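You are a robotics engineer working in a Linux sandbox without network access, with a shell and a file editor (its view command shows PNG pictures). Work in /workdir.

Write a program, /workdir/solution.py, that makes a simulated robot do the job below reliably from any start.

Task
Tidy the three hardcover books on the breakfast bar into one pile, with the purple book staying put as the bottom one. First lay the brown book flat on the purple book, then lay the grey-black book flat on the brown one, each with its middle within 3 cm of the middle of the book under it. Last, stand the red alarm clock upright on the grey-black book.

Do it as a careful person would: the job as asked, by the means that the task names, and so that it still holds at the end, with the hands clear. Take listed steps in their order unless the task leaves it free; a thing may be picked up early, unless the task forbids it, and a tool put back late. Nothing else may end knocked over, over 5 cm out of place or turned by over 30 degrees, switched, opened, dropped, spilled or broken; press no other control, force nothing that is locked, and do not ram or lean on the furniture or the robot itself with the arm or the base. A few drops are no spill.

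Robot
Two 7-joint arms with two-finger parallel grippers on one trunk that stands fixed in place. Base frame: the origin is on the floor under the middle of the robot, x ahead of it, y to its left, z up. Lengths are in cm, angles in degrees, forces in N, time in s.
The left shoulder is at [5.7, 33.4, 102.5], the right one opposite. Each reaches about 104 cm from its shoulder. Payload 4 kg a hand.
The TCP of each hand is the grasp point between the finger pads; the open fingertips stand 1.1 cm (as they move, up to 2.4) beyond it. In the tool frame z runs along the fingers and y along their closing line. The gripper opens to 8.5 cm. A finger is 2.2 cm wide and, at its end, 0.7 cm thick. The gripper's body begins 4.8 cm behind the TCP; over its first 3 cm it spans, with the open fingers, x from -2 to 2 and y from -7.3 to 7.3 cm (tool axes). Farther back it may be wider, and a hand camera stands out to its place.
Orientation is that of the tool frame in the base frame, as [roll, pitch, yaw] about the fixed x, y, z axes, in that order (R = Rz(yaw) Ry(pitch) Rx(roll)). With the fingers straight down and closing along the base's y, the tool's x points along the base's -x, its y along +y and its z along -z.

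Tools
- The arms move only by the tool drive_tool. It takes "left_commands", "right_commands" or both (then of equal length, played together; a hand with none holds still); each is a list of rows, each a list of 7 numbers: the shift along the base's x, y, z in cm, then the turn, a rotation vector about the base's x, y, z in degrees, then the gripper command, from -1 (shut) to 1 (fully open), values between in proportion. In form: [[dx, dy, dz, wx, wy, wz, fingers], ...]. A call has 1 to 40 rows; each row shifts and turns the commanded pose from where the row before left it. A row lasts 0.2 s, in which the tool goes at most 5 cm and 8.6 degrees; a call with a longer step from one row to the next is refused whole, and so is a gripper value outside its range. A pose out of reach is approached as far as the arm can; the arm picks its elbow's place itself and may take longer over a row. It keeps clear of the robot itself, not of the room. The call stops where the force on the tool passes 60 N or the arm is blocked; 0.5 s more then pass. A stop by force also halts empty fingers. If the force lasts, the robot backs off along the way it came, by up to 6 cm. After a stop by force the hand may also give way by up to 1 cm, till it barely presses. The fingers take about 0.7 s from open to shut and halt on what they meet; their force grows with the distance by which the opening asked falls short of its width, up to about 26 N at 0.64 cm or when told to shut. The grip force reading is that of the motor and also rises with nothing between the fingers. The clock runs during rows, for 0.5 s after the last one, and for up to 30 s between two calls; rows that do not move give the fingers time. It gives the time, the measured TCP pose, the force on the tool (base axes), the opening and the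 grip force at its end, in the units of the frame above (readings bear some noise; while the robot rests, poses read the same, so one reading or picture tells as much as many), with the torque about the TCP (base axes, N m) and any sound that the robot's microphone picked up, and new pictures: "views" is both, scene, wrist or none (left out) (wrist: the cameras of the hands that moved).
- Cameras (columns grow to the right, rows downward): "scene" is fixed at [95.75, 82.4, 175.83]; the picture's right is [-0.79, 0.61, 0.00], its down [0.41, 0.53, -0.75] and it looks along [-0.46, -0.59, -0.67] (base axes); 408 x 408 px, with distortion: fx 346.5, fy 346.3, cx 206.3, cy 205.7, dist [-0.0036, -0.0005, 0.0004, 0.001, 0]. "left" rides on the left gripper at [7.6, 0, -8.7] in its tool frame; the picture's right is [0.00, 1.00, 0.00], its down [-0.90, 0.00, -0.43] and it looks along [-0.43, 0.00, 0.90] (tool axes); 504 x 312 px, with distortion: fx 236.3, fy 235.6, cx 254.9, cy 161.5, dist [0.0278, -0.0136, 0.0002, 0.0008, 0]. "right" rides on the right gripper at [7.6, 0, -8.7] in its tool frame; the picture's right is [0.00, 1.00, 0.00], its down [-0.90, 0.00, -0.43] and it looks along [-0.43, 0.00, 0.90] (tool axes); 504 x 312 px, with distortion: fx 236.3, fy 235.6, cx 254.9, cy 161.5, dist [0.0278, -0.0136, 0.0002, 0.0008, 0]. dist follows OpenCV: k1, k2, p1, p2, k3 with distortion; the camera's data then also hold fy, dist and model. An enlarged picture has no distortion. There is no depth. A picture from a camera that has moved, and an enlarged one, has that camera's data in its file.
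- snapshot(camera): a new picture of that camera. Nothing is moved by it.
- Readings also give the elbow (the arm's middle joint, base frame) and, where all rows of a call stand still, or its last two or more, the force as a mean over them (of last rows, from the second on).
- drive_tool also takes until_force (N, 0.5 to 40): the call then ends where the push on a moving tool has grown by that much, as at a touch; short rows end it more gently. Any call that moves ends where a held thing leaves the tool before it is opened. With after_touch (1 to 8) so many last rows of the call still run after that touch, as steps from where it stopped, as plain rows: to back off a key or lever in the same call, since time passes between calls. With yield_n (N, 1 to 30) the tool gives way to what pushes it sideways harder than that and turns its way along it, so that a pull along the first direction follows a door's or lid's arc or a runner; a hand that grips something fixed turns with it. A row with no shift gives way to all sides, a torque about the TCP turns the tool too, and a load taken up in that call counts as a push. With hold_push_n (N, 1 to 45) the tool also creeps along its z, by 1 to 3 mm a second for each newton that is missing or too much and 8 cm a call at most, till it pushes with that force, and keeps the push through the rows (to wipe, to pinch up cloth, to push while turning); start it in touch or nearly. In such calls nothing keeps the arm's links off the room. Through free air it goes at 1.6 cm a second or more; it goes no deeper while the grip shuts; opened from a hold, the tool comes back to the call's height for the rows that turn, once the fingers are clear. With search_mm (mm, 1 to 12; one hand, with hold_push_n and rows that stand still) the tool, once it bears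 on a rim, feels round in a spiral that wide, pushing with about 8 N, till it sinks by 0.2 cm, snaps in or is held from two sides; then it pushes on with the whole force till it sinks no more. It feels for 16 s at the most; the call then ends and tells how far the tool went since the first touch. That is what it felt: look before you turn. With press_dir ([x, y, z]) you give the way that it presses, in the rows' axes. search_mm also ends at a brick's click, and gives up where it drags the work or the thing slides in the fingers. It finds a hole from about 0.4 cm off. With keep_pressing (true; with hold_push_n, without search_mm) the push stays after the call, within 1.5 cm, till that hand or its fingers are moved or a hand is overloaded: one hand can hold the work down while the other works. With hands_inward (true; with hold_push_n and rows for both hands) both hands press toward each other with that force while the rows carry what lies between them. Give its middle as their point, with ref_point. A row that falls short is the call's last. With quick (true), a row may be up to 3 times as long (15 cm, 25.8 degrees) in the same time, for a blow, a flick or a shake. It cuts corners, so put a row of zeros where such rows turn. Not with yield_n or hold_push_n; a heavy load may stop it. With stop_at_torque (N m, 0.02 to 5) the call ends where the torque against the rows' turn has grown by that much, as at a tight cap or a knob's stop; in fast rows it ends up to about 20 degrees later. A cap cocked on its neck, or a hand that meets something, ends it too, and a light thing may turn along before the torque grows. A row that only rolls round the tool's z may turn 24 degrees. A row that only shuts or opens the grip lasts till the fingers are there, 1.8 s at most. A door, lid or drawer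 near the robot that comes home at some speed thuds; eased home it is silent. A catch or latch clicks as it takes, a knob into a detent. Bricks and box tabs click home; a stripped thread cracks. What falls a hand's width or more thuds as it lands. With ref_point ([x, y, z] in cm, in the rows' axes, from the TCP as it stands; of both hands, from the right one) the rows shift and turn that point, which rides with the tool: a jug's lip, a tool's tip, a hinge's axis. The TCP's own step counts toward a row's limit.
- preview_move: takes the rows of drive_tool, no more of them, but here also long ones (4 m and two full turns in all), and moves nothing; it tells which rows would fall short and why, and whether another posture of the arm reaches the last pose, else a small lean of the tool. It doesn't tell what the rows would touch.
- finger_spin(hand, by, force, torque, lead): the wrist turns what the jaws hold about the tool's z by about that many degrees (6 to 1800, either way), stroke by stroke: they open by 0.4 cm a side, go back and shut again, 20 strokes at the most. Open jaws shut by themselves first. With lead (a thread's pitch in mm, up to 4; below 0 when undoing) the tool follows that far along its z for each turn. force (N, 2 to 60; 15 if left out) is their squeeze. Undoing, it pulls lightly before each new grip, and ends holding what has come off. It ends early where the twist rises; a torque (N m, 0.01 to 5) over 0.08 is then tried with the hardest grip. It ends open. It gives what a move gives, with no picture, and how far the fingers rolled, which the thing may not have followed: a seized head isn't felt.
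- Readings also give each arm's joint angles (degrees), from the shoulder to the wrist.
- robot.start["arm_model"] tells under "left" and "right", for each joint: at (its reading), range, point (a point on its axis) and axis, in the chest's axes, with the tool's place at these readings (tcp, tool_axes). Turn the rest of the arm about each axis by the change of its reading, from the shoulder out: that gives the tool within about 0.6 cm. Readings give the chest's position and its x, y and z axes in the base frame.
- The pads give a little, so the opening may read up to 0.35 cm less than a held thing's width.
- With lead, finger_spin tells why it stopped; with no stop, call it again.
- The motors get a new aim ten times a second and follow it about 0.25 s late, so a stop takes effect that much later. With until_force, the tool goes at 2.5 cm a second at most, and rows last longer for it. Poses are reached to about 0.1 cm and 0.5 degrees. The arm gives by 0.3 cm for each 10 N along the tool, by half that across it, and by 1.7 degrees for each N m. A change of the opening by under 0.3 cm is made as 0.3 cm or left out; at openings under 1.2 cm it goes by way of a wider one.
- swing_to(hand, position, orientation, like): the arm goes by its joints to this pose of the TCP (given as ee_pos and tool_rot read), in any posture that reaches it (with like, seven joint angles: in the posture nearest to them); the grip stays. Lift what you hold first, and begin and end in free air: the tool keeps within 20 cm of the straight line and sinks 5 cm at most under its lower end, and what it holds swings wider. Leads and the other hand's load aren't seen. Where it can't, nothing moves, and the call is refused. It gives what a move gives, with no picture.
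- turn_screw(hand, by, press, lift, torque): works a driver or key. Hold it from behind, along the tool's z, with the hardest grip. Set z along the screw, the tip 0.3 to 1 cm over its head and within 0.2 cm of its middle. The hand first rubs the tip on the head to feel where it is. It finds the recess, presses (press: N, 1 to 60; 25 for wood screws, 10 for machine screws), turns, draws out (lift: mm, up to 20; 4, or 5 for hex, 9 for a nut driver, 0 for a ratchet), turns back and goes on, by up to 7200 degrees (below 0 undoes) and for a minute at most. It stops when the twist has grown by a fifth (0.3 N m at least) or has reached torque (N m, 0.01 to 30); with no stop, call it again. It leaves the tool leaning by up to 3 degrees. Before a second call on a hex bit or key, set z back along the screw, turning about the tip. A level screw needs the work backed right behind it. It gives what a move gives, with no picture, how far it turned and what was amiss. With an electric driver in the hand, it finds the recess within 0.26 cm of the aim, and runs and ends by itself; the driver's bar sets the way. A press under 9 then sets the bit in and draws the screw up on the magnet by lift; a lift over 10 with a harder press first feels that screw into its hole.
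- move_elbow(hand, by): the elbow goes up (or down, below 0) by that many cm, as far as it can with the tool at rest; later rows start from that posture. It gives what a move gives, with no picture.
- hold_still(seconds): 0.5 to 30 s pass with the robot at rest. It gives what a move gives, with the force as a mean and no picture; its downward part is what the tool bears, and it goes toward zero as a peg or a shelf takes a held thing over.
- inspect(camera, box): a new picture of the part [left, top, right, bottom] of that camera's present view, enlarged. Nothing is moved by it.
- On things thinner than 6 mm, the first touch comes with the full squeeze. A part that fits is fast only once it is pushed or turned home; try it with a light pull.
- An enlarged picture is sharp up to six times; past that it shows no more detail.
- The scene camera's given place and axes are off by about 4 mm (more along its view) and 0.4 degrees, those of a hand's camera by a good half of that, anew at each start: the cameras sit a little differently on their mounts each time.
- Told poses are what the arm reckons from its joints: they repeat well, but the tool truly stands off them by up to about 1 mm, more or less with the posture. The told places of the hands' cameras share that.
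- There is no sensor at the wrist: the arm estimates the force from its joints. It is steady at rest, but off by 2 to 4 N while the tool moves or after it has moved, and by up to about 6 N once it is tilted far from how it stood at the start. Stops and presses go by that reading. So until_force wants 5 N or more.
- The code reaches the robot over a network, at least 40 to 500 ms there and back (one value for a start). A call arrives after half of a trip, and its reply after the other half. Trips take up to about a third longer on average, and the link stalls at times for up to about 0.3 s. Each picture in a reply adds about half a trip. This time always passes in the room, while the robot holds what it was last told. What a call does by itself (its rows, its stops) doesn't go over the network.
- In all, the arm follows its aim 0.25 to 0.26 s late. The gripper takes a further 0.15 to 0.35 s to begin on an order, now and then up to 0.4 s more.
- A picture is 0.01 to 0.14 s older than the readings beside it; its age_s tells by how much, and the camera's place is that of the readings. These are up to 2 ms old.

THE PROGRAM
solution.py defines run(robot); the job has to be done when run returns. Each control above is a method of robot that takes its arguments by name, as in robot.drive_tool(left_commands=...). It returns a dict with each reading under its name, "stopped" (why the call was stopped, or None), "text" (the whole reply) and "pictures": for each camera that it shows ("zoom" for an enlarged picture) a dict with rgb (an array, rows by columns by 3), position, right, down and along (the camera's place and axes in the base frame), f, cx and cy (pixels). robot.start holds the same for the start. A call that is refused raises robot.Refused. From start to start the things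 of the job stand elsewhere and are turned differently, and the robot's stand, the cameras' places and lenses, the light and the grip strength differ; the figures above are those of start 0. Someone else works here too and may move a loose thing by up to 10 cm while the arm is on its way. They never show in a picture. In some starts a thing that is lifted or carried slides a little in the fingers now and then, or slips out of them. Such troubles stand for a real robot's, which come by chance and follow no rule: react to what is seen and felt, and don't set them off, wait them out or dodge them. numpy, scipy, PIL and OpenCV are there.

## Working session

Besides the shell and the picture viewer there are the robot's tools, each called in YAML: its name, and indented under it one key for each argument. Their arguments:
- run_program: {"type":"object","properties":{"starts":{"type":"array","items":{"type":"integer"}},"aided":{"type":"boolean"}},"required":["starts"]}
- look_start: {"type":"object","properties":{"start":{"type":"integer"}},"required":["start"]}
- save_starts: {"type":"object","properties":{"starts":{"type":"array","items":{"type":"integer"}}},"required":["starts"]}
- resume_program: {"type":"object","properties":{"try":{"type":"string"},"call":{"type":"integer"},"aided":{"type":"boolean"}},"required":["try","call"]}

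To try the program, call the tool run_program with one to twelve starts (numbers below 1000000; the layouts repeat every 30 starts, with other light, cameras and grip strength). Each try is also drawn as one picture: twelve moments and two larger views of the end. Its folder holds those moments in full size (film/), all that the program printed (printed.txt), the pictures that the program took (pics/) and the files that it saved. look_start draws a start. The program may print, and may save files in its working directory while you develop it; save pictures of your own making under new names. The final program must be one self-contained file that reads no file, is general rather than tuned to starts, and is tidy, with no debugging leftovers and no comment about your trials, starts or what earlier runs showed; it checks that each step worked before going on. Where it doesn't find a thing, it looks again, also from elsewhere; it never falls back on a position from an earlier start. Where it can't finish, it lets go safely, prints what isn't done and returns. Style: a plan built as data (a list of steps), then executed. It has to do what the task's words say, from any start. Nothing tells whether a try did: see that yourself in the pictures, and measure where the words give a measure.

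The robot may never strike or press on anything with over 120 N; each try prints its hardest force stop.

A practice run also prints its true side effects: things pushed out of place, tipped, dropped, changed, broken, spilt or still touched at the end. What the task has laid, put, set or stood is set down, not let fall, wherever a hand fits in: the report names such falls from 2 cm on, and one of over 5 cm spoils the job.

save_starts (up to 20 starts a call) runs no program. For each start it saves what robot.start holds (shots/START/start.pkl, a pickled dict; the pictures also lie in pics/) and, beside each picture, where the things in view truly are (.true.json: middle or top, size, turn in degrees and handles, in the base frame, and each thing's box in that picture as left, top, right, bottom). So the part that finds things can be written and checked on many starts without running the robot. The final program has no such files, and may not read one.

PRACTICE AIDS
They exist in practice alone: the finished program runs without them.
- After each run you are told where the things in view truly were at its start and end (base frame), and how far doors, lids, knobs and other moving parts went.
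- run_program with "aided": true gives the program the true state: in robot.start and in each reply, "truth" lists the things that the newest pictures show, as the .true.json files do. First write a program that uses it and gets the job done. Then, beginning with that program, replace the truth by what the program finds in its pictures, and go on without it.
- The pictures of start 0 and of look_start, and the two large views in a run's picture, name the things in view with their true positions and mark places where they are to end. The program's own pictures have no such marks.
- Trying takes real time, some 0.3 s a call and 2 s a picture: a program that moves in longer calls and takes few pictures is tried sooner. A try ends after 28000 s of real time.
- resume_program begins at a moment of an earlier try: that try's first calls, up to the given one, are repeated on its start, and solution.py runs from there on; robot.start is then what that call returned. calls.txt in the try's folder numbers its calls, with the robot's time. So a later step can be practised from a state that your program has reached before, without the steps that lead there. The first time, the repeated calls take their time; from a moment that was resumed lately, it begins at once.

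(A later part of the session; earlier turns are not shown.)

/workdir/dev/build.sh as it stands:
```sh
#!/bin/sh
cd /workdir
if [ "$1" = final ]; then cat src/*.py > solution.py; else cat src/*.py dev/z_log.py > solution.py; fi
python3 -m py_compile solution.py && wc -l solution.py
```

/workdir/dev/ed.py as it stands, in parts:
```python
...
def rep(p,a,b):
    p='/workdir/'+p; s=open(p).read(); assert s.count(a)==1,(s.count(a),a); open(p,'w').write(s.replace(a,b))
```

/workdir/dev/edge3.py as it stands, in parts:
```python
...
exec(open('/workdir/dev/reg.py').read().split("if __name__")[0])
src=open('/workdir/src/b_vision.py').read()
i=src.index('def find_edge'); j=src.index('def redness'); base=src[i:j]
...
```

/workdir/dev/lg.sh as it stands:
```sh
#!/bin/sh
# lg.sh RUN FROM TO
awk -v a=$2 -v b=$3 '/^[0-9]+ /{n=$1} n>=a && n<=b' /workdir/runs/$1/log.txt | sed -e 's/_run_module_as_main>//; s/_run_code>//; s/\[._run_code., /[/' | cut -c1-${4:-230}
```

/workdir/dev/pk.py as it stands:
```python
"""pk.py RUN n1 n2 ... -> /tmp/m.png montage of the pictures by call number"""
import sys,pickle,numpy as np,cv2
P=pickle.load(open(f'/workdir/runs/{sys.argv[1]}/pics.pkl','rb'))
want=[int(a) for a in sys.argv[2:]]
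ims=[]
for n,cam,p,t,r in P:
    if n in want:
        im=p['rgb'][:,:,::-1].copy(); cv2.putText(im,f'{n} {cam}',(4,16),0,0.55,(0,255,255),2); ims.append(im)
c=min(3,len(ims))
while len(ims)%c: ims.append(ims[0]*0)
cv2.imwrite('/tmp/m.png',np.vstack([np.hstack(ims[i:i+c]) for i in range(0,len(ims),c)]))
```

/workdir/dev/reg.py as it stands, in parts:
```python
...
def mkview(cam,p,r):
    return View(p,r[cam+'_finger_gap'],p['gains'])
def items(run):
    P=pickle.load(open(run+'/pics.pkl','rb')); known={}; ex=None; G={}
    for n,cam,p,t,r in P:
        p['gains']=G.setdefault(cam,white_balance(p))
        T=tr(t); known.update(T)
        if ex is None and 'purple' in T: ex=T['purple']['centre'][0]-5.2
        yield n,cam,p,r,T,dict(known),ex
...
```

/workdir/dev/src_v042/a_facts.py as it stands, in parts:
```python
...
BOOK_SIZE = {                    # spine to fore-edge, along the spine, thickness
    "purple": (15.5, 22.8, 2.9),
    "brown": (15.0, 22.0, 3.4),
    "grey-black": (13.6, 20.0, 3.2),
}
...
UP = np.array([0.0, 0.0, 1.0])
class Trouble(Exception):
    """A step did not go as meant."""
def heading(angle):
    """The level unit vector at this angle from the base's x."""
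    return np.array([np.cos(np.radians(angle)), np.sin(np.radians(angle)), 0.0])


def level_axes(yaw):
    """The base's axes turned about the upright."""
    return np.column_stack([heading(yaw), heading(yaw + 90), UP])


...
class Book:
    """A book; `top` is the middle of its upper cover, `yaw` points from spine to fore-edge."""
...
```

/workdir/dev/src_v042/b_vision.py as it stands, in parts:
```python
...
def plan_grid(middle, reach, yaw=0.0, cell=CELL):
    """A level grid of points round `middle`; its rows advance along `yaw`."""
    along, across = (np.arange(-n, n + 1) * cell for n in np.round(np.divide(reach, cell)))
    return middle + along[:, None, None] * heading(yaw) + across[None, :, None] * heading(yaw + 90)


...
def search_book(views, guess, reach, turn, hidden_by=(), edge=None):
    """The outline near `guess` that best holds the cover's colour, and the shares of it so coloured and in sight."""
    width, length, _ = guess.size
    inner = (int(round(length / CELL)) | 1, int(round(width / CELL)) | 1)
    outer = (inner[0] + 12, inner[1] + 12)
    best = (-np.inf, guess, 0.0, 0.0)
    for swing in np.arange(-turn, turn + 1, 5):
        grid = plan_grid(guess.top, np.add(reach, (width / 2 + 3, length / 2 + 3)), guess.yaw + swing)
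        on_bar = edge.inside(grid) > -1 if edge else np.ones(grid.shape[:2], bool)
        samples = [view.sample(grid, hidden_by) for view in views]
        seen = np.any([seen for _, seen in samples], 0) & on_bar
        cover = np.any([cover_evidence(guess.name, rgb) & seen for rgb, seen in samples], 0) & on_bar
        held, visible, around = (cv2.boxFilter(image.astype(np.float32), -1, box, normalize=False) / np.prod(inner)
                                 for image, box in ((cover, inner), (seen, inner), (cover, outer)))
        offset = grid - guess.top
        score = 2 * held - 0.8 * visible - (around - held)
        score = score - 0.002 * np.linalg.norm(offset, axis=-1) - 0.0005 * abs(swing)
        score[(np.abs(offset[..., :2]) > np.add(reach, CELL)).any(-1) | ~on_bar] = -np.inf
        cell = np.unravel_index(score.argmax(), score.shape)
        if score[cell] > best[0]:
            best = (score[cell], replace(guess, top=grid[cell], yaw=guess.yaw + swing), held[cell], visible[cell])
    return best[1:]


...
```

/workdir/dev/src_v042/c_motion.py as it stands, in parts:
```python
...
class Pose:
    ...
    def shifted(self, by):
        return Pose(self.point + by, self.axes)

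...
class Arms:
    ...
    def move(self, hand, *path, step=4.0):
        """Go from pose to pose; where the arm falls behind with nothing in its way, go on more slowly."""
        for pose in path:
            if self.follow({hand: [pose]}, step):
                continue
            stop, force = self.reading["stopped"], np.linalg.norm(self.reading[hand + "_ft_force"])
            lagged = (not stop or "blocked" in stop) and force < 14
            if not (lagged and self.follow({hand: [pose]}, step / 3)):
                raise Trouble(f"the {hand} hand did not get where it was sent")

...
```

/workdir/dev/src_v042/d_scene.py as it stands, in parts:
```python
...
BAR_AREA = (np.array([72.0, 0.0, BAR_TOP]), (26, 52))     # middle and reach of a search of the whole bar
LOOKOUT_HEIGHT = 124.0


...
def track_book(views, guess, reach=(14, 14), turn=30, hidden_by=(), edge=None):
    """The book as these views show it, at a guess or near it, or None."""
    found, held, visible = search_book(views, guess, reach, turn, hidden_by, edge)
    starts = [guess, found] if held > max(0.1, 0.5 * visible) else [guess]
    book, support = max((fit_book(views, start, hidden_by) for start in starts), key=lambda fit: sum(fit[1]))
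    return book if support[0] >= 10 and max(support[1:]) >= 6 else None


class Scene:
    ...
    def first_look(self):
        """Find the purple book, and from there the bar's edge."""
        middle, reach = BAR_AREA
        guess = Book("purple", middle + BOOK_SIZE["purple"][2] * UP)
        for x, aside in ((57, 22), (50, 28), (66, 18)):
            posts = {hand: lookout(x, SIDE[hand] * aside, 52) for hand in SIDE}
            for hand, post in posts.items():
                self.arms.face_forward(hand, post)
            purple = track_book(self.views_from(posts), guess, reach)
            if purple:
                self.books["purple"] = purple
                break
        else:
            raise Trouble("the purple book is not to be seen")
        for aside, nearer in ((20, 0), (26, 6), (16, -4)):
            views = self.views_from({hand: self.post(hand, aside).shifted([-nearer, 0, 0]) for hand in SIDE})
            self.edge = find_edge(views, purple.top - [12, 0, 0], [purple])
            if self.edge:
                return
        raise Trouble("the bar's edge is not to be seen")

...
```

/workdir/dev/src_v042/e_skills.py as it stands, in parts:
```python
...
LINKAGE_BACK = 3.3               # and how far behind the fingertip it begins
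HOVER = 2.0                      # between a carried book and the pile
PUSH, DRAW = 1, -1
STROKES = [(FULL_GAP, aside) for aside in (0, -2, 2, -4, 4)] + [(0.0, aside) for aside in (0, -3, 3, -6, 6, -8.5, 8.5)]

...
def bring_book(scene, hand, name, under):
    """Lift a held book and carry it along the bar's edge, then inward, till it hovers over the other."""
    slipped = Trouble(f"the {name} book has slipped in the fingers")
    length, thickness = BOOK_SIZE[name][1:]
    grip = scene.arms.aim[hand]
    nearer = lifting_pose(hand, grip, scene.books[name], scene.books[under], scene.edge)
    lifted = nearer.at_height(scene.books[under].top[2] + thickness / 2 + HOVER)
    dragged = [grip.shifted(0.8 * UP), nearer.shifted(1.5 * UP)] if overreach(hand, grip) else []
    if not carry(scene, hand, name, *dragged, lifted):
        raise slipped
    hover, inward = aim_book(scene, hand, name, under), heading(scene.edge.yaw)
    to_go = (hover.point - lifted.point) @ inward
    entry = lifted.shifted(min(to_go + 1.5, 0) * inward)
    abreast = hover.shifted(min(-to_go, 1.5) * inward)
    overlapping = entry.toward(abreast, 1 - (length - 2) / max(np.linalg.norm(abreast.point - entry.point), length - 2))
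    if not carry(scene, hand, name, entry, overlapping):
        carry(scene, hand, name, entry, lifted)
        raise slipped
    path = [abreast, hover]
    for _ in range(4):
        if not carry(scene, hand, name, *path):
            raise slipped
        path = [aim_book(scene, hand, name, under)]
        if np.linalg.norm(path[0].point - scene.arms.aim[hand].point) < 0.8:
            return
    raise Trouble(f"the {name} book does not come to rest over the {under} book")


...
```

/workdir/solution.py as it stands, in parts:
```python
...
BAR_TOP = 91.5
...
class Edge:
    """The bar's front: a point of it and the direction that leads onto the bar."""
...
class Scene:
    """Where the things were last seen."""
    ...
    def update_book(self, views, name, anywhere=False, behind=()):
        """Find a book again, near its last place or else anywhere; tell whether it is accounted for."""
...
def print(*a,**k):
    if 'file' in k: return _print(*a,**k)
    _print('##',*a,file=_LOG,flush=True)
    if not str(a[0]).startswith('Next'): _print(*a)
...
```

```bash
cd /workdir; python - <<'E'
exec(open('dev/ed.py').read())
rep('src/b_vision.py','''        grid = plan_grid(guess.top, np.add(reach, (width / 2 + 3, length / 2 + 3)), guess.yaw + swing)
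''','''        span = reach @ np.abs(level_axes(guess.yaw + swing)[:2, :2]) + (width / 2 + 3, length / 2 + 3)
        grid = plan_grid(guess.top, span, guess.yaw + swing)
''')
rep('src/d_scene.py','''LOOKOUT_HEIGHT = 124.0
''','''BOOK_BAND = 24.0                 # how far from the bar's edge a hand can still get at a book
LOOKOUT_HEIGHT = 124.0
''')
rep('src/d_scene.py','''            middle, reach = BAR_AREA
            guess = Book(name, middle + BOOK_SIZE[name][2] * UP, self.edge.yaw)
            book = track_book(views, guess, reach, 90, hidden_by, self.edge)
''','''            middle = self.edge.point + BOOK_BAND / 2 * heading(self.edge.yaw) + BOOK_SIZE[name][2] * UP
            guess = Book(name, middle, self.edge.yaw)
            book = track_book(views, guess, (BOOK_BAND / 2, BAR_AREA[1][1]), 90, hidden_by, self.edge)
''')
rep('src/e_skills.py','''HOVER = 2.0                      # between a carried book and the pile
''','''HOVER = 2.0                      # between a carried book and the pile
INSET = 3.0                      # how much farther in than its place on the pile a book may hover
''')
rep('src/e_skills.py','''    entry = lifted.shifted(min(to_go + 1.5, 0) * inward)
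    abreast = hover.shifted(min(-to_go, 1.5) * inward)
''','''    entry = lifted.shifted(min(to_go + INSET, 0) * inward)
    abreast = hover.shifted(min(-to_go, INSET) * inward)
''')
rep('src/c_motion.py','''            lagged = (not stop or "blocked" in stop) and force < 14
''','''            if stop and "left the tool" in stop:
                raise Trouble(f"the {hand} hand has lost what it held")
            lagged = (not stop or "blocked" in stop) and force < 14
''')
E
grep -h "bring_book>carry" runs/042_start{26,53,54,139}/log.txt | sed -e 's/ q=\[[^]]*\]//' | cut -c1-170; (time python dev/reg2.py '035_*' '042_*') 2>&1 | tail -30
```

```text
24 t=43.6 bring_book>carry>move right n=1 p=[63.21, 29.4, 93.46] r=[90.8, -0.1, 99.8] F=[-0.7, 3.0, -7.4] gap=3.37 
25 t=44.9 bring_book>carry>move right n=2 p=[63.26, 27.48, 94.55] r=[90.3, -0.4, 99.8] F=[-0.6, 2.2, -8.4] gap=3.37 
26 t=46.0 bring_book>carry>move right n=3 p=[63.22, 27.48, 97.92] r=[90.3, -0.3, 99.9] F=[0.3, 3.3, -7.9] gap=3.37 
28 t=47.3 bring_book>carry>move right n=2 p=[61.72, 27.47, 97.95] r=[89.9, 0.1, 99.9] F=[-0.1, 2.7, -6.3] gap=3.37 
29 t=48.8 bring_book>carry>move right n=4 p=[61.69, 22.82, 97.97] r=[89.9, 0.1, 99.9] F=[-1.0, 2.8, -7.9] gap=3.37 
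30 t=52.2 bring_book>carry>move right n=14 p=[61.88, 2.79, 97.95] r=[90.1, 0.1, 100.0] F=[0.5, 2.8, -7.1] gap=3.37 
31 t=53.0 bring_book>carry>move right n=1 p=[60.32, 2.82, 97.99] r=[90.1, 0.1, 100.1] F=[0.8, 2.5, -7.5] gap=3.37 
66 t=111.5 bring_book>carry>move left n=1 p=[63.38, -27.31, 94.0] r=[-90.0, 0.0, -95.1] F=[0.6, 1.4, -4.9] gap=3.15 
67 t=112.3 bring_book>carry>move left n=1 p=[63.46, -26.13, 94.7] r=[-90.0, 0.1, -95.2] F=[-0.1, 1.3, -4.1] gap=3.15 
68 t=113.9 bring_book>carry>move left n=5 p=[63.46, -26.2, 101.47] r=[-90.1, 0.1, -95.1] F=[1.4, 1.5, -5.0] gap=3.15 
70 t=115.7 bring_book>carry>move left n=1 p=[62.48, -26.24, 101.48] r=[-90.0, 0.0, -95.1] F=[1.0, 1.4, -5.3] gap=3.15 
71 t=118.1 bring_book>carry>move left n=8 p=[62.45, -14.73, 101.47] r=[-90.0, 0.0, -95.1] F=[0.0, 1.0, -4.1] gap=3.15 
72 t=121.1 bring_book>carry>move left n=12 p=[62.32, 3.35, 101.52] r=[-89.8, -0.1, -94.8] F=[0.5, 0.4, -4.9] gap=3.15 
73 t=121.9 bring_book>carry>move left n=1 p=[60.77, 3.31, 101.46] r=[-89.9, -0.1, -94.8] F=[1.2, 1.0, -4.5] gap=3.15 
75 t=123.0 bring_book>carry>move left n=1 p=[60.74, 2.44, 101.42] r=[-89.9, 0.0, -94.8] F=[0.2, 1.9, -4.0] gap=3.15 
24 t=44.8 bring_book>carry>move right n=1 p=[63.35, 29.22, 93.37] r=[90.7, -0.1, 99.7] F=[1.9, 0.2, -3.3] gap=3.36 
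25 t=46.7 bring_book>carry>move right n=2 p=[63.46, 27.22, 94.65] r=[89.9, 0.2, 99.7] F=[0.8, -0.7, -3.7] gap=3.36 
26 t=47.9 bring_book>carry>move right n=3 p=[63.46, 27.17, 97.96] r=[90.0, 0.2, 99.7] F=[1.7, 0.5, -4.0] gap=3.36 
28 t=49.0 bring_book>carry>move right n=1 p=[62.21, 27.1, 98.03] r=[89.8, 0.3, 99.5] F=[1.9, 0.2, -3.5] gap=3.36 
29 t=50.4 bring_book>carry>move right n=4 p=[62.14, 22.44, 98.03] r=[89.8, 0.4, 99.4] F=[2.0, 0.6, -3.4] gap=3.36 
30 t=54.0 bring_book>carry>move right n=14 p=[62.11, 2.44, 98.05] r=[89.6, 0.4, 99.8] F=[0.2, 0.8, -3.7] gap=3.36 
31 t=54.8 bring_book>carry>move right n=1 p=[60.65, 2.43, 98.05] r=[89.7, 0.4, 99.7] F=[1.1, 0.6, -4.7] gap=3.36 
66 t=113.7 bring_book>carry>move left n=1 p=[63.49, -27.18, 93.81] r=[-90.8, 0.0, -94.8] F=[-0.9, -2.1, -4.4] gap=3.15 
67 t=115.1 bring_book>carry>move left n=1 p=[63.5, -25.96, 94.65] r=[-90.4, 0.0, -94.5] F=[-1.6, 0.2, -4.3] gap=3.15 
68 t=116.7 bring_book>carry>move left n=5 p=[63.51, -26.01, 101.46] r=[-90.0, 0.0, -94.6] F=[-2.5, -1.0, -3.8] gap=3.15 
70 t=118.5 bring_book>carry>move left n=1 p=[62.61, -26.02, 101.36] r=[-89.8, 0.0, -94.6] F=[-1.7, 0.8, -3.3] gap=3.15 
71 t=120.7 bring_book>carry>move left n=8 p=[62.62, -15.09, 101.54] r=[-89.8, -0.1, -94.5] F=[-1.4, -2.0, -4.3] gap=3.15 
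72 t=123.9 bring_book>carry>move left n=13 p=[62.64, 2.84, 101.48] r=[-90.0, 0.0, -94.2] F=[-3.8, -1.1, -5.2] gap=3.15 
73 t=124.7 bring_book>carry>move left n=1 p=[61.07, 2.85, 101.47] r=[-90.0, 0.0, -94.3] F=[-3.2, -1.9, -5.9] gap=3.15 
24 t=42.9 bring_book>carry>move right n=4 p=[58.33, 29.13, 98.14] r=[90.1, 0.2, 94.7] F=[1.7, -1.6, -4.1] gap=3.36 
26 t=44.6 bring_book>carry>move right n=1 p=[57.21, 29.14, 98.05] r=[90.1, 0.2, 94.7] F=[0.8, -1.6, -3.9] gap=3.36 
27 t=46.1 bring_book>carry>move right n=5 p=[57.26, 22.29, 98.09] r=[90.1, 0.2, 94.7] F=[0.2, -0.8, -5.1] gap=3.36 
28 t=49.5 bring_book>carry>move right n=14 p=[57.17, 2.35, 98.1] r=[90.1, 0.2, 94.7] F=[-0.1, -0.7, -5.0] gap=3.36 
29 t=50.3 bring_book>carry>move right n=1 p=[55.61, 2.29, 98.08] r=[90.1, 0.2, 94.7] F=[0.5, -0.4, -4.8] gap=3.36 
64 t=103.2 bring_book>carry>move left n=6 p=[58.59, -26.65, 101.23] r=[-90.1, 0.2, -90.0] F=[1.8, 3.0, -7.1] gap=3.16 
66 t=104.3 bring_book>carry>move left n=1 p=[57.34, -26.69, 101.22] r=[-90.0, 0.2, -90.0] F=[1.8, 1.4, -6.9] gap=3.16 
67 t=106.4 bring_book>carry>move left n=8 p=[57.35, -15.23, 101.29] r=[-89.9, 0.2, -89.5] F=[1.5, 0.8, -5.9] gap=3.16 
68 t=109.6 bring_book>carry>move left n=13 p=[57.33, 2.75, 101.28] r=[-89.9, 0.0, -89.2] F=[1.7, 0.5, -6.3] gap=3.16 
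69 t=110.3 bring_book>carry>move left n=1 p=[55.85, 2.68, 101.26] r=[-89.9, 0.0, -89.2] F=[2.6, 2.0, -6.4] gap=3.16 
45 t=85.5 bring_book>carry>move right n=1 p=[63.08, 30.91, 93.75] r=[91.5, -0.7, 114.9] F=[-2.9, -0.6, -5.9] gap=3.36 
46 t=86.5 bring_book>carry>move right n=1 p=[63.12, 30.9, 94.64] r=[90.5, -0.3, 114.8] F=[-5.0, -1.0, -9.5] gap=3.36 
47 t=87.8 bring_book>carry>move right n=3 p=[63.11, 30.9, 98.05] r=[90.3, -0.3, 114.9] F=[-3.3, 1.3, -8.4] gap=3.36 
49 t=89.2 bring_book>carry>move right n=1 p=[62.0, 30.96, 98.11] r=[90.2, -0.3, 114.9] F=[-2.3, 0.2, -8.4] gap=3.36 
50 t=90.6 bring_book>carry>move right n=3 p=[61.97, 27.35, 98.07] r=[90.2, -0.3, 114.9] F=[-4.9, 0.8, -7.2] gap=3.36 
51 t=94.3 bring_book>carry>move right n=14 p=[62.07, 7.36, 98.16] r=[90.3, -0.3, 115.0] F=[-3.4, -0.4, -6.5] gap=3.36 
52 t=95.2 bring_book>carry>move right n=1 p=[60.52, 7.31, 98.12] r=[90.2, -0.3, 115.0] F=[-2.3, 0.6, -7.5] gap=3.36 
87 t=158.2 bring_book>carry>move left n=6 p=[63.59, -21.81, 101.39] r=[-90.2, -0.3, -89.8] F=[-2.2, -3.1, -8.1] gap=3.17 
89 t=159.6 bring_book>carry>move left n=1 p=[62.71, -21.79, 101.29] r=[-89.8, 0.0, -89.8] F=[-1.3, -1.8, -8.9] gap=3.17 
90 t=161.9 bring_book>carry>move left n=8 p=[62.74, -10.6, 101.4] r=[-89.8, -0.1, -89.8] F=[-1.9, -3.2, -7.7] gap=3.17 
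91 t=165.1 bring_book>carry>move left n=12 p=[62.74, 7.47, 101.32] r=[-89.9, 0.2, -89.5] F=[-2.1, -3.3, -8.1] gap=3.17 
92 t=166.1 bring_book>carry>move left n=1 p=[61.19, 7.36, 101.36] r=[-90.0, 0.1, -89.6] F=[-1.7, -2.9, -7.9] gap=3.17 
purple 203 unseen 0 wrong 0 median 0.22
brown 203 unseen 0 wrong 0 median 0.21
grey-black 203 unseen 4 wrong 2 median 0.21
clock 203 unseen 0 wrong 0 median 0.3
upright match [0.54 0.65 0.74 0.87] time [0.6 1.9]
035_start106 7 grey-black 1.2566348191316044 False 0.8
035_start106 10 grey-black 1.212800672548471 False 0.3
/042_start58 94 grey-black nan False 0.9
/042_start58 107 grey-black nan False 0.9
/042_start58 120 grey-black nan False 0.9
/042_start58 136 grey-black nan False 0.9

real	1m24.154s
user	2m38.142s
sys	0m5.743s
```

```bash
cd /workdir; cat > /tmp/t.py <<'E'
exec(open('/workdir/dev/reg.py').read().split("if __name__")[0])
L={x[0]:x for x in items('/workdir/runs/042_start58')}
for a,b in ((94,95),(97,98),(110,111),(7,8)):
    if a not in L: continue
    sc=Scene(None); sc.edge=Edge(np.array([56.2,0,BAR_TOP]),0.0)
    V=[mkview(x[1],x[2],x[3]) for x in (L[a],L[b])]
    print(a,[(k,sc.update_book(V,k,True),k in sc.books and sc.books[k].top) for k in ('grey-black','brown')])
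E
python /tmp/t.py; sh dev/build.sh; grep -c "" solution.py
```

```text
94 [('grey-black', False, False), ('brown', False, False)]
97 [('grey-black', False, False), ('brown', True, array([62.51, -0.33, 94.9 ]))]
110 [('grey-black', False, False), ('brown', True, array([62.47, -0.36, 94.9 ]))]
7 [('grey-black', True, array([ 60.74, -31.86,  94.7 ])), ('brown', True, array([61.63, 24.57, 94.9 ]))]
1321 solution.py
1321
```

run_program:
  starts: [58,170,171,172,173,174,175,176,177,178,179,180]
  aided: true

```text
start 58: the program ran to its end; ended at 185 s after 115 calls; force stops 0; side effects: none; picture: runs/044_start58/film.png
truly, at the start (base frame, cm): book middle [61.8, 24.5, 93.2], turned -46.0 degrees; book middle [61.5, -2.4, 93.0], turned 0.0 degrees; book middle [61.0, -32.0, 93.1], turned 0.0 degrees; alarm clock middle [77.0, 2.9, 99.1], turned -179.0 degrees
truly, at the end (base frame, cm): book middle [61.2, -2.5, 96.1], turned -2.0 degrees; book middle [61.5, -2.4, 93.0], turned 0.0 degrees; book middle [60.9, -2.6, 99.4], turned -4.0 degrees; alarm clock middle [59.9, -1.1, 108.6], turned 172.0 degrees
truly, parts that move: kitchen scale tare button slides from 0 (shut) to 2 (open) mm: -0 at the start, -0 to -0 on the way, -0 at the end
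Done: the books are piled and the clock stands on them.

start 170: the program ran to its end; ended at 189 s after 115 calls; force stops 0; side effects: none; picture: runs/044_start170/film.png
truly, at the start (base frame, cm): book middle [61.8, 29.5, 93.2], turned -46.0 degrees; book middle [61.5, 2.6, 93.0], turned 0.0 degrees; book middle [61.0, -27.0, 93.1], turned 0.0 degrees; alarm clock middle [77.3, 11.1, 99.1], turned -66.0 degrees
truly, at the end (base frame, cm): book middle [61.3, 2.8, 96.1], turned 2.0 degrees; book middle [61.5, 2.6, 93.0], turned 0.0 degrees; book middle [61.2, 2.3, 99.4], turned 1.0 degrees; alarm clock middle [61.0, 2.5, 108.6], turned -65.0 degrees
truly, parts that move: kitchen scale tare button slides from 0 (shut) to 2 (open) mm: -0 at the start, -0 to -0 on the way, -0 at the end
Done: the books are piled and the clock stands on them.

start 171: the program ran to its end; ended at 212 s after 117 calls; force stops 0; side effects: none; picture: runs/044_start171/film.png
truly, at the start (base frame, cm): book middle [71.8, 24.5, 93.2], turned -46.0 degrees; book middle [71.5, -2.4, 93.0], turned 0.0 degrees; book middle [71.0, -32.0, 93.1], turned 0.0 degrees; alarm clock middle [86.6, -8.6, 99.1], turned -144.0 degrees
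truly, at the end (base frame, cm): book middle [71.3, -2.5, 96.1], turned 3.0 degrees; book middle [71.5, -2.4, 93.0], turned 1.0 degrees; book middle [71.0, -2.8, 99.4], turned 4.0 degrees; alarm clock middle [70.2, -3.3, 108.6], turned -138.0 degrees
truly, parts that move: kitchen scale tare button slides from 0 (shut) to 2 (open) mm: -0 at the start, -0 to -0 on the way, -0 at the end; kitchen faucet tap lever turns from 0 (shut) to 40 (open) degrees: -0 at the start, -0 to -0 on the way, -0 at the end
Done: the books are piled and the clock stands on them.

start 172: the program ran to its end; ended at 210 s after 124 calls; force stops 0; side effects: none; picture: runs/044_start172/film.png
truly, at the start (base frame, cm): book middle [61.8, 29.5, 93.2], turned -46.0 degrees; book middle [61.5, 2.6, 93.0], turned 0.0 degrees; book middle [61.0, -27.0, 93.1], turned 0.0 degrees; alarm clock middle [74.2, 14.2, 99.1], turned -97.0 degrees
truly, at the end (base frame, cm): book middle [61.5, 2.7, 96.1], turned -2.0 degrees; book middle [61.5, 2.6, 93.0], turned -1.0 degrees; book middle [61.7, 2.7, 99.4], turned -4.0 degrees; alarm clock middle [61.4, 3.3, 108.6], turned -99.0 degrees
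truly, parts that move: kitchen scale tare button slides from 0 (shut) to 2 (open) mm: -0 at the start, -0 to -0 on the way, -0 at the end
Trouble: the clock is not seen where it stood
Done: the books are piled and the clock stands on them.

start 173: the program ran to its end; ended at 203 s after 119 calls; force stops 0; side effects: none; picture: runs/044_start173/film.png
truly, at the start (base frame, cm): book middle [71.8, 29.5, 93.2], turned -46.0 degrees; book middle [71.5, 2.6, 93.0], turned 0.0 degrees; book middle [71.0, -27.0, 93.1], turned 0.0 degrees; alarm clock middle [88.1, -0.5, 99.1], turned 149.0 degrees
truly, at the end (base frame, cm): book middle [71.4, 2.3, 96.1], turned -5.0 degrees; book middle [71.5, 2.6, 93.0], turned -1.0 degrees; book middle [71.5, 2.4, 99.4], turned -9.0 degrees; alarm clock middle [71.7, 4.5, 108.6], turned 134.0 degrees
truly, parts that move: kitchen scale tare button slides from 0 (shut) to 2 (open) mm: -0 at the start, -0 to -0 on the way, -0 at the end; kitchen faucet tap lever turns from 0 (shut) to 40 (open) degrees: -0 at the start, -0 to -0 on the way, -0 at the end
Done: the books are piled and the clock stands on them.

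start 174: the program ran to its end; ended at 210 s after 132 calls; force stops 0; side effects: none; picture: runs/044_start174/film.png
truly, at the start (base frame, cm): book middle [66.8, 29.5, 93.2], turned -46.0 degrees; book middle [66.5, 2.6, 93.0], turned 0.0 degrees; book middle [66.0, -27.0, 93.1], turned 0.0 degrees; alarm clock middle [81.0, -10.9, 99.1], turned 1.0 degrees
truly, at the end (base frame, cm): book middle [66.6, 2.6, 96.1], turned 0.0 degrees; book middle [66.5, 2.6, 93.0], turned 0.0 degrees; book middle [67.1, 2.7, 99.4], turned 1.0 degrees; alarm clock middle [67.6, 2.2, 108.6], turned 45.0 degrees
truly, parts that move: kitchen scale tare button slides from 0 (shut) to 2 (open) mm: -0 at the start, -0 to -0 on the way, -0 at the end; kitchen faucet tap lever turns from 0 (shut) to 40 (open) degrees: -0 at the start, -0 to -0 on the way, -0 at the end
Done: the books are piled and the clock stands on them.

start 175: the program ran to its end; ended at 233 s after 139 calls; force stops 0; side effects: none; picture: runs/044_start175/film.png
truly, at the start (base frame, cm): book middle [61.8, 29.5, 93.2], turned -46.0 degrees; book middle [61.5, 2.6, 93.0], turned 0.0 degrees; book middle [61.0, -27.0, 93.1], turned 0.0 degrees; alarm clock middle [77.2, 5.7, 99.1], turned -39.0 degrees
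truly, at the end (base frame, cm): book middle [61.6, 2.5, 96.1], turned 2.0 degrees; book middle [61.5, 2.6, 93.0], turned 1.0 degrees; book middle [61.4, 2.3, 99.4], turned 2.0 degrees; alarm clock middle [61.4, 2.1, 108.6], turned -38.0 degrees
truly, parts that move: kitchen scale tare button slides from 0 (shut) to 2 (open) mm: -0 at the start, -0 to -0 on the way, -0 at the end
Trouble: the spine of the brown book is no longer within reach
Done: the books are piled and the clock stands on them.

start 176: the program ran to its end; ended at 242 s after 136 calls; force stops 0; side effects: none; picture: runs/044_start176/film.png
truly, at the start (base frame, cm): book middle [71.8, 29.5, 93.2], turned -46.0 degrees; book middle [71.5, 2.6, 93.0], turned 0.0 degrees; book middle [71.0, -27.0, 93.1], turned 0.0 degrees; alarm clock middle [90.5, -0.2, 99.1], turned 175.0 degrees
truly, at the end (base frame, cm): book middle [71.4, 2.9, 96.1], turned -2.0 degrees; book middle [71.5, 2.6, 93.0], turned -2.0 degrees; book middle [71.0, 2.9, 99.4], turned -3.0 degrees; alarm clock middle [71.9, 3.2, 108.6], turned 128.0 degrees
truly, parts that move: kitchen scale tare button slides from 0 (shut) to 2 (open) mm: -0 at the start, -0 to -0 on the way, -0 at the end; kitchen faucet tap lever turns from 0 (shut) to 40 (open) degrees: -0 at the start, -0 to -0 on the way, -0 at the end
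Done: the books are piled and the clock stands on them.

start 177: the program ran to its end; ended at 229 s after 115 calls; force stops 0; side effects: none; picture: runs/044_start177/film.png
truly, at the start (base frame, cm): book middle [66.8, 29.5, 93.2], turned -46.0 degrees; book middle [66.5, 2.6, 93.0], turned 0.0 degrees; book middle [66.0, -27.0, 93.1], turned 0.0 degrees; alarm clock middle [85.4, -6.0, 99.1], turned -56.0 degrees
truly, at the end (base frame, cm): book middle [66.4, 2.4, 96.1], turned 4.0 degrees; book middle [66.5, 2.6, 93.0], turned 2.0 degrees; book middle [66.1, 1.9, 99.4], turned 5.0 degrees; alarm clock middle [65.6, 1.6, 108.6], turned -56.0 degrees
truly, parts that move: kitchen scale tare button slides from 0 (shut) to 2 (open) mm: -0 at the start, -0 to -0 on the way, -0 at the end; kitchen faucet tap lever turns from 0 (shut) to 40 (open) degrees: -0 at the start, -0 to -0 on the way, -0 at the end; kitchen faucet spout turns from 0 (shut) to 60 (open) degrees: 40 at the start, 40 to 40 on the way, 40 at the end
Done: the books are piled and the clock stands on them.

start 178: the program ran to its end; ended at 243 s after 115 calls; force stops 0; side effects: none; picture: runs/044_start178/film.png
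truly, at the start (base frame, cm): book middle [61.8, 24.5, 93.2], turned -46.0 degrees; book middle [61.5, -2.4, 93.0], turned 0.0 degrees; book middle [61.0, -32.0, 93.1], turned 0.0 degrees; alarm clock middle [77.0, 2.9, 99.1], turned -179.0 degrees
truly, at the end (base frame, cm): book middle [61.3, -2.6, 96.1], turned -2.0 degrees; book middle [61.5, -2.4, 93.0], turned 0.0 degrees; book middle [61.4, -2.4, 99.4], turned -3.0 degrees; alarm clock middle [60.6, -1.7, 108.6], turned 165.0 degrees
truly, parts that move: kitchen scale tare button slides from 0 (shut) to 2 (open) mm: -0 at the start, -0 to -0 on the way, -0 at the end
Done: the books are piled and the clock stands on them.

start 179: the program ran to its end; ended at 191 s after 117 calls; force stops 0; side effects: none; picture: runs/044_start179/film.png
truly, at the start (base frame, cm): book middle [66.8, 24.5, 93.2], turned -46.0 degrees; book middle [66.5, -2.4, 93.0], turned 0.0 degrees; book middle [66.0, -32.0, 93.1], turned 0.0 degrees; alarm clock middle [85.8, -1.2, 99.1], turned -64.0 degrees
truly, at the end (base frame, cm): book middle [66.7, -2.2, 96.1], turned -3.0 degrees; book middle [66.5, -2.4, 93.0], turned -2.0 degrees; book middle [66.6, -2.2, 99.4], turned -5.0 degrees; alarm clock middle [66.9, -1.6, 108.6], turned -66.0 degrees
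truly, parts that move: kitchen scale tare button slides from 0 (shut) to 2 (open) mm: -0 at the start, -0 to -0 on the way, -0 at the end; kitchen faucet tap lever turns from 0 (shut) to 40 (open) degrees: -0 at the start, -0 to -0 on the way, -0 at the end
Done: the books are piled and the clock stands on them.

start 180: the program ran to its end; ended at 194 s after 120 calls; force stops 0; side effects: none; picture: runs/044_start180/film.png
truly, at the start (base frame, cm): book middle [71.8, 34.5, 93.2], turned -46.0 degrees; book middle [71.5, 7.6, 93.0], turned 0.0 degrees; book middle [71.0, -22.0, 93.1], turned 0.0 degrees; alarm clock middle [87.0, 17.7, 99.1], turned 49.0 degrees
truly, at the end (base frame, cm): book middle [71.6, 7.4, 96.1], turned 0.0 degrees; book middle [71.5, 7.6, 93.0], turned 1.0 degrees; book middle [71.5, 7.4, 99.4], turned 0.0 degrees; alarm clock middle [71.4, 7.4, 108.6], turned 49.0 degrees
truly, parts that move: kitchen scale tare button slides from 0 (shut) to 2 (open) mm: -0 at the start, -0 to -0 on the way, -0 at the end
Done: the books are piled and the clock stands on them.
```

```bash
cd /workdir; cat dev/audit.py | head -40; python dev/audit.py '044_*' | tail -40; grep -B14 -A6 "not seen where it stood" runs/044_start172/log.txt | sed -e 's/ q=\[[^]]*\]//' | cut -c1-200; grep -h "bring_book>carry" runs/044_start{58,180}/log.txt | sed -e 's/ q=\[[^]]*\]//' | cut -c1-170
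```

```text
import sys,glob,re,numpy as np,collections
for a in sys.argv[1:]:
  for run in sorted(glob.glob('/workdir/runs/'+a)):
    L=open(run+'/log.txt').read().split('\n'); Fm=(0,''); notes=[]; steps=[]
    for l in L:
        m=re.search(r'F=\[(.*?)\]',l)
        if m:
            f=np.linalg.norm([float(x) for x in m[1].split(',')])
            if f>Fm[0]: Fm=(round(f),l.split()[0]+':'+l.split()[2].split('>')[0])
        if 'STOP' in l and 'set_down' not in l: notes.append(l.split()[0]+':'+l.split()[2]+':'+l.split('STOP')[1][:22].strip())
        if 'ease>swing' in l: notes.append(l.split()[0]+':ease')
        if 'REFUSED' in l: notes.append(l[:40])
        m=re.search(r'clock=\[.*?\] yaw\S+ tilt(\d+)',l)
        if m and int(m[1])>7: notes.append(l.split()[0]+':clocktilt'+m[1])
        if l.startswith('## Next'): w=l.split(); steps.append(w[2][0]+w[4][0])
        if l.startswith('## Trouble'): steps.append('!')
        if re.search(r'(book \S+|clock) False',l): notes.append('unseen '+l.split()[1 if 'book' in l else 0])
    print(run.split('/')[-1],' '.join(steps),Fm,notes)
044_start170 lb cb lg cg sa (14, '28:bring_book') []
044_start171 lb cb lg cg sa (11, '24:bring_book') []
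044_start172 lb cb lg cg sa ! sa (9, '28:bring_book') []
044_start173 lb cb lg cg sa (11, '71:bring_book') []
044_start174 lb cb lg cg ta sa (11, '27:bring_book') ['107:ease']
044_start175 lb ! lb lb cb lg cg sa (10, '26:lay_book') []
044_start176 lb cb lg cg ta sa (13, '24:bring_book') ['111:ease']
044_start177 lb cb lg cg sa (11, '67:bring_book') []
044_start178 lb cb lg cg sa (10, '29:bring_book') ['unseen grey-black']
044_start179 lb cb lg cg sa (8, '29:bring_book') []
044_start180 lb cb lg cg sa (12, '25:bring_book') ['95:ease']
044_start58 lb cb lg cg sa (8, '24:bring_book') ['unseen grey-black']
90 snap left ['survey', 'views_from', 'view'] TRUTH grey-black=[61.7, 2.7, 99.4] yaw-1.0 tilt90 z[97.8, 101.0]
91 snap right ['survey', 'views_from', 'view'] 
      clock True [74.68 14.57 91.5 ] [-97.96   0.59   1.  ] err (array([0.48, 0.37, 0.1 ]), -1)
      book grey-black True [ 61.91   3.05 101.  ] 0.0 err [0.21 0.35 0.  ]
      book brown True [61.77  2.65 97.8 ] 0.1 err [ 0.27 -0.05  0.  ]
      book purple True [61.55  3.01 94.4 ] 0.0 err [ 0.05  0.41 -0.05]
## Next: stand the alarm clock on the grey-black book
92 t=160.8 stand_clock>move right n=3 p=[53.31, -27.07, 123.99] r=[-157.1, -28.0, -11.2] F=[-1.7, 0.4, -0.1] gap=8.53 
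93 t=162.3 stand_clock>hook_clock>move left n=4 p=[62.91, 16.07, 115.85] r=[-179.7, -49.7, -8.4] F=[-2.8, 0.4, -0.6] gap=8.53 
94 snap left ['stand_clock', 'hook_clock', 'view'] 
      clock True [73.82 14.6  91.5 ] [82.    0.46  1.  ] err (array([-0.38,  0.4 ,  0.1 ]), 179)
95 t=165.9 stand_clock>hook_clock>move left n=12 p=[62.63, 16.18, 110.73] r=[-108.1, 0.3, -98.1] F=[-2.0, -0.1, 1.3] gap=1.81 
96 snap left ['stand_clock', 'hook_clock', 'view'] 
      clock True [75.56 14.41 91.5 ] [-92.52   0.51   1.  ] err (array([1.36, 0.21, 0.1 ]), 4)
## Trouble: the clock is not seen where it stood
97 t=168.4 stand_back left n=7 p=[55.06, 17.17, 118.33] r=[-108.1, 0.1, -98.1] F=[-1.4, -0.3, -1.8] gap=1.81 
98 t=172.1 survey>views_from>take_posts left n=13 p=[53.39, 23.01, 124.01] r=[-180.0, -30.1, -0.3] F=[-1.3, 0.8, -0.3] gap=8.53 
98 t=172.1 survey>views_from>take_posts right n=13 p=[53.28, -17.0, 124.09] r=[-179.8, -30.0, 0.0] F=[-2.9, -1.0, -0.1] gap=8.53 
99 snap left ['survey', 'views_from', 'view'] 
100 snap right ['survey', 'views_from', 'view'] 
      clock True [74.7 14.6 91.5] [-97.12   0.59   1.  ] err (array([0.5, 0.4, 0.1]), 0)
24 t=48.3 bring_book>carry>move right n=4 p=[53.16, 24.42, 98.2] r=[90.6, 0.3, 85.1] F=[1.1, 2.5, -7.7] gap=3.36 
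26 t=49.2 bring_book>carry>move right n=1 p=[53.15, 24.43, 98.26] r=[90.5, 0.3, 85.1] F=[0.6, 2.8, -7.2] gap=3.36 
27 t=51.0 bring_book>carry>move right n=5 p=[53.15, 17.33, 98.25] r=[90.3, 0.0, 84.9] F=[1.0, -0.2, -6.5] gap=3.36 
28 t=54.3 bring_book>carry>move right n=14 p=[53.14, -2.68, 98.33] r=[90.2, 0.0, 84.9] F=[0.8, 0.9, -6.7] gap=3.36 
29 t=55.2 bring_book>carry>move right n=2 p=[50.5, -2.73, 98.24] r=[90.4, 0.1, 85.4] F=[1.4, 0.8, -7.1] gap=3.36 
64 t=111.2 bring_book>carry>move left n=6 p=[53.05, -31.21, 101.61] r=[-90.7, -0.7, -94.6] F=[-0.5, 1.7, -6.5] gap=3.2 
66 t=112.9 bring_book>carry>move left n=1 p=[53.05, -31.22, 101.65] r=[-90.6, -0.7, -94.6] F=[0.0, 1.3, -5.9] gap=3.2 
67 t=115.2 bring_book>carry>move left n=8 p=[53.03, -19.83, 101.67] r=[-90.5, -0.7, -94.3] F=[0.6, 1.5, -4.4] gap=3.16 
68 t=118.2 bring_book>carry>move left n=12 p=[53.04, -1.82, 101.66] r=[-90.5, -0.7, -94.1] F=[0.5, 0.6, -6.2] gap=3.16 
69 t=119.1 bring_book>carry>move left n=2 p=[50.15, -1.82, 101.64] r=[-90.6, -0.7, -94.1] F=[1.2, 0.4, -5.0] gap=3.16 
24 t=42.8 bring_book>carry>move right n=1 p=[63.19, 34.63, 93.48] r=[91.3, -0.1, 114.7] F=[-0.6, -1.9, -11.8] gap=3.35 
25 t=43.9 bring_book>carry>move right n=3 p=[63.25, 31.3, 94.47] r=[90.8, 0.1, 114.8] F=[0.2, -2.1, -11.9] gap=3.35 
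26 t=45.8 bring_book>carry>move right n=3 p=[63.22, 31.33, 98.07] r=[90.4, 0.2, 114.8] F=[-0.5, -2.3, -10.8] gap=3.35 
28 t=46.7 bring_book>carry>move right n=1 p=[63.22, 31.33, 98.09] r=[90.4, 0.2, 114.8] F=[-0.3, -2.2, -10.8] gap=3.35 
29 t=47.9 bring_book>carry>move right n=3 p=[63.22, 27.46, 98.09] r=[90.4, 0.2, 114.8] F=[0.4, -1.3, -10.9] gap=3.35 
30 t=51.4 bring_book>carry>move right n=14 p=[63.19, 7.57, 98.18] r=[90.5, 0.1, 114.8] F=[0.5, -2.0, -10.2] gap=3.35 
31 t=53.1 bring_book>carry>move right n=2 p=[60.79, 7.53, 98.05] r=[90.4, 0.1, 114.8] F=[1.0, -1.9, -10.3] gap=3.35 
66 t=110.0 bring_book>carry>move left n=6 p=[63.72, -22.36, 101.35] r=[-90.1, -0.3, -89.7] F=[-1.1, -2.8, -5.3] gap=3.16 
68 t=110.9 bring_book>carry>move left n=1 p=[63.69, -22.4, 101.35] r=[-89.9, -0.3, -89.7] F=[-0.8, -2.5, -6.5] gap=3.16 
69 t=113.0 bring_book>carry>move left n=8 p=[63.72, -11.02, 101.38] r=[-89.9, -0.3, -89.7] F=[0.1, -2.7, -5.8] gap=3.16 
70 t=116.2 bring_book>carry>move left n=13 p=[63.73, 6.95, 101.35] r=[-89.9, -0.3, -89.7] F=[0.1, -2.6, -5.6] gap=3.16 
71 t=117.3 bring_book>carry>move left n=2 p=[61.36, 6.86, 101.38] r=[-89.9, -0.3, -89.7] F=[0.1, -0.6, -4.6] gap=3.16 
```

```bash
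cd /workdir; cat dev/ck.py | head -40; sh dev/lg.sh 044_start172 100 125 200 | sed -e 's/ q=\[[^]]*\]//' | grep -v "      book"; python dev/pk.py 044_start172 90 94 96 103
```

```text
"""ck.py RUN:n ... -> /tmp/m.png: the red that the clock's finder sees"""
import sys
sys.argv,args=sys.argv[:1],sys.argv[1:]
exec(open('/workdir/dev/reg.py').read().split("if __name__")[0])
tiles=[]
for a in args:
    run,n0=a.split(':')
    for n,cam,p,r,T,known,ex in items('/workdir/runs/'+run.replace('_','_start')):
        if n!=int(n0): continue
        v=mkview(cam,p,r); foot=np.array(known['clock']['centre'])-7.6*UP
        corner,red,free=red_patch(v,foot+CLOCK_MIDDLE*UP)
        steps=np.arange(len(red),dtype=np.float32)*0.5-0.25
        px=(np.stack(np.meshgrid(steps,steps),-1)+corner).astype(np.float32)
        rgb=cv2.remap(v.rgb,px,None,cv2.INTER_LINEAR); raw=cv2.remap(p['rgb'],px,None,cv2.INTER_LINEAR)
        c=fit_clock([v],foot)
        h,s,val=hue_saturation(rgb); m=(h>-35)&(h<20)&(s>0.3)&(cv2.dilate(red,np.ones((9,9)))>0)
        print(a,p['gains'],round(c.match,2),(c.foot-foot)[:2],round(wrap(c.yaw-known['clock']['yaw'])),'h',np.percentile(h[m],[5,50,95]),'s',np.percentile(s[m],[5,25,50,95]),'v',np.percentile(val[m],[5,50,95]))
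        t=[cv2.resize(x,(250,250)) for x in(raw,np.clip(rgb,0,255).astype(np.uint8),np.dstack([red*255,(redness(rgb)*255).astype(np.uint8),(1-free)*120]).astype(np.uint8))]
        cv2.putText(t[0],a,(3,12),0,0.45,(255,255,0),1)
        tiles.append(np.vstack(t))
cv2.imwrite('/tmp/m.png',np.hstack(tiles)[:,:,::-1])
100 snap right ['survey', 'views_from', 'view'] 
      clock True [74.7 14.6 91.5] [-97.12   0.59   1.  ] err (array([0.5, 0.4, 0.1]), 0)
## Next: stand the alarm clock on the grey-black book
101 t=174.6 stand_clock>move right n=3 p=[53.31, -26.98, 124.05] r=[-156.8, -28.2, -11.3] F=[-3.3, -0.6, -2.7] gap=8.53 
102 t=176.3 stand_clock>hook_clock>move left n=4 p=[62.94, 16.05, 115.77] r=[-179.7, -49.9, -7.4] F=[-3.5, -1.0, -1.1] gap=8.53 
103 snap left ['stand_clock', 'hook_clock', 'view'] 
      clock True [74.54 14.45 91.5 ] [-98.5    0.47   1.  ] err (array([0.34, 0.25, 0.1 ]), -1)
104 t=180.0 stand_clock>hook_clock>move left n=12 p=[62.1, 16.34, 110.73] r=[-107.9, 0.6, -98.5] F=[-2.2, -0.6, 0.2] gap=1.76 
105 snap left ['stand_clock', 'hook_clock', 'view'] 
      clock True [75.59 14.4  91.5 ] [-91.6    0.51   1.  ] err (array([1.39, 0.2 , 0.1 ]), 5)
      clock True [74.6  14.32 91.5 ] [-99.09   0.39   1.  ] err (array([0.4 , 0.12, 0.1 ]), -2)
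106 t=182.3 stand_clock>hook_clock>move left n=3 p=[69.72, 15.11, 108.25] r=[-108.0, 0.5, -98.4] F=[-2.0, -0.3, -0.3] gap=1.76 
107 snap left ['stand_clock', 'hook_clock', 'view'] 
      clock True [75.19 14.05 91.5 ] [-97.22   0.55   1.  ] err (array([ 0.99, -0.15,  0.1 ]), 0)
      clock True [75.05 14.09 91.5 ] [-96.16   0.43   1.  ] err (array([ 0.85, -0.11,  0.1 ]), 1)
108 t=184.3 stand_clock>hook_clock>move left n=1 p=[70.64, 14.83, 108.07] r=[-108.0, 0.4, -98.4] F=[-2.0, 0.3, -1.1] gap=1.76 
109 t=185.8 hook_clock>take_handle>move left n=4 p=[73.94, 14.28, 107.08] r=[-108.0, 0.5, -98.4] F=[-3.7, 0.8, -2.1] gap=1.76 
110 t=187.6 hook_clock>take_handle>open_to left n=4 p=[73.97, 14.32, 106.98] r=[-107.9, 0.1, -98.5] F=[-2.7, 0.1, -4.2] gap=0.32 
111 t=189.9 stand_clock>move left n=8 p=[73.91, 14.24, 118.06] r=[-107.9, 0.1, -98.5] F=[-1.5, 0.3, -2.3] gap=0.32 
112 t=192.8 stand_clock>move left n=11 p=[61.79, 3.02, 117.97] r=[-108.0, 0.1, -99.8] F=[-3.5, 0.9, -4.1] gap=0.32 
113 snap right ['stand_clock', 'view'] TRUTH clock=[62.0, 3.1, 110.4] yaw-99.0 tilt1 z[102.6, 118.2]
114 t=195.5 set_down>bear_on>feel left n=9 p=[61.82, 3.11, 116.29] r=[-107.7, -0.1, -99.8] F=[-3.1, -1.0, 0.0] gap=0.32 STOP  the force on the tool changed by as much
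115 t=196.8 set_down>bear_on>feel left n=3 p=[61.77, 3.13, 116.28] r=[-107.6, -0.1, -99.8] F=[-3.5, -1.0, 0.7] gap=0.32 STOP  the force on the tool changed by as much
116 t=197.7 stand_clock>set_down>bear_on left n=1 p=[61.79, 3.06, 116.29] r=[-107.9, 0.1, -99.8] F=[-3.2, -0.6, -0.2] gap=0.32 
117 t=198.9 stand_clock>move left n=3 p=[60.76, 3.25, 116.14] r=[-107.9, 0.1, -99.8] F=[-1.2, -0.1, -0.1] gap=0.36 
118 t=200.8 stand_clock>unhook_clock>open_to left n=4 p=[60.75, 3.25, 116.09] r=[-107.9, 0.0, -99.8] F=[-2.6, 0.6, 0.3] gap=1.81 
119 t=202.9 stand_clock>unhook_clock>move left n=7 p=[56.5, 3.97, 117.2] r=[-107.9, 0.0, -99.8] F=[-1.2, 0.2, -0.9] gap=1.81 
120 snap left ['stand_clock', 'unhook_clock', 'view'] TRUTH clock=[61.4, 3.3, 108.6] yaw-99.0 tilt4 z[100.7, 116.4]
      clock True [ 62.4    3.13 101.  ] [-97.1    0.67   1.  ] err (array([ 1.  , -0.17,  0.1 ]), 2)
121 t=205.6 stand_back left n=8 p=[49.06, 5.32, 124.7] r=[-107.9, 0.0, -99.8] F=[-1.5, -0.1, -0.7] gap=1.81 
122 t=209.0 survey>views_from>take_posts left n=13 p=[53.33, 22.92, 123.99] r=[-179.9, -29.8, -0.2] F=[-2.0, 1.1, -0.2] gap=8.48 
122 t=209.0 survey>views_from>take_posts right n=13 p=[53.3, -17.0, 123.97] r=[180.0, -30.3, 0.2] F=[-0.1, -0.1, 0.1] gap=8.53 
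123 snap left ['survey', 'views_from', 'view'] 
124 snap right ['survey', 'views_from', 'view'] 
      clock True [ 61.55   3.7  101.  ] [82.82  0.68  1.  ] err (array([0.15, 0.4 , 0.1 ]), -178)
## Done: the books are piled and the clock stands on them.
```

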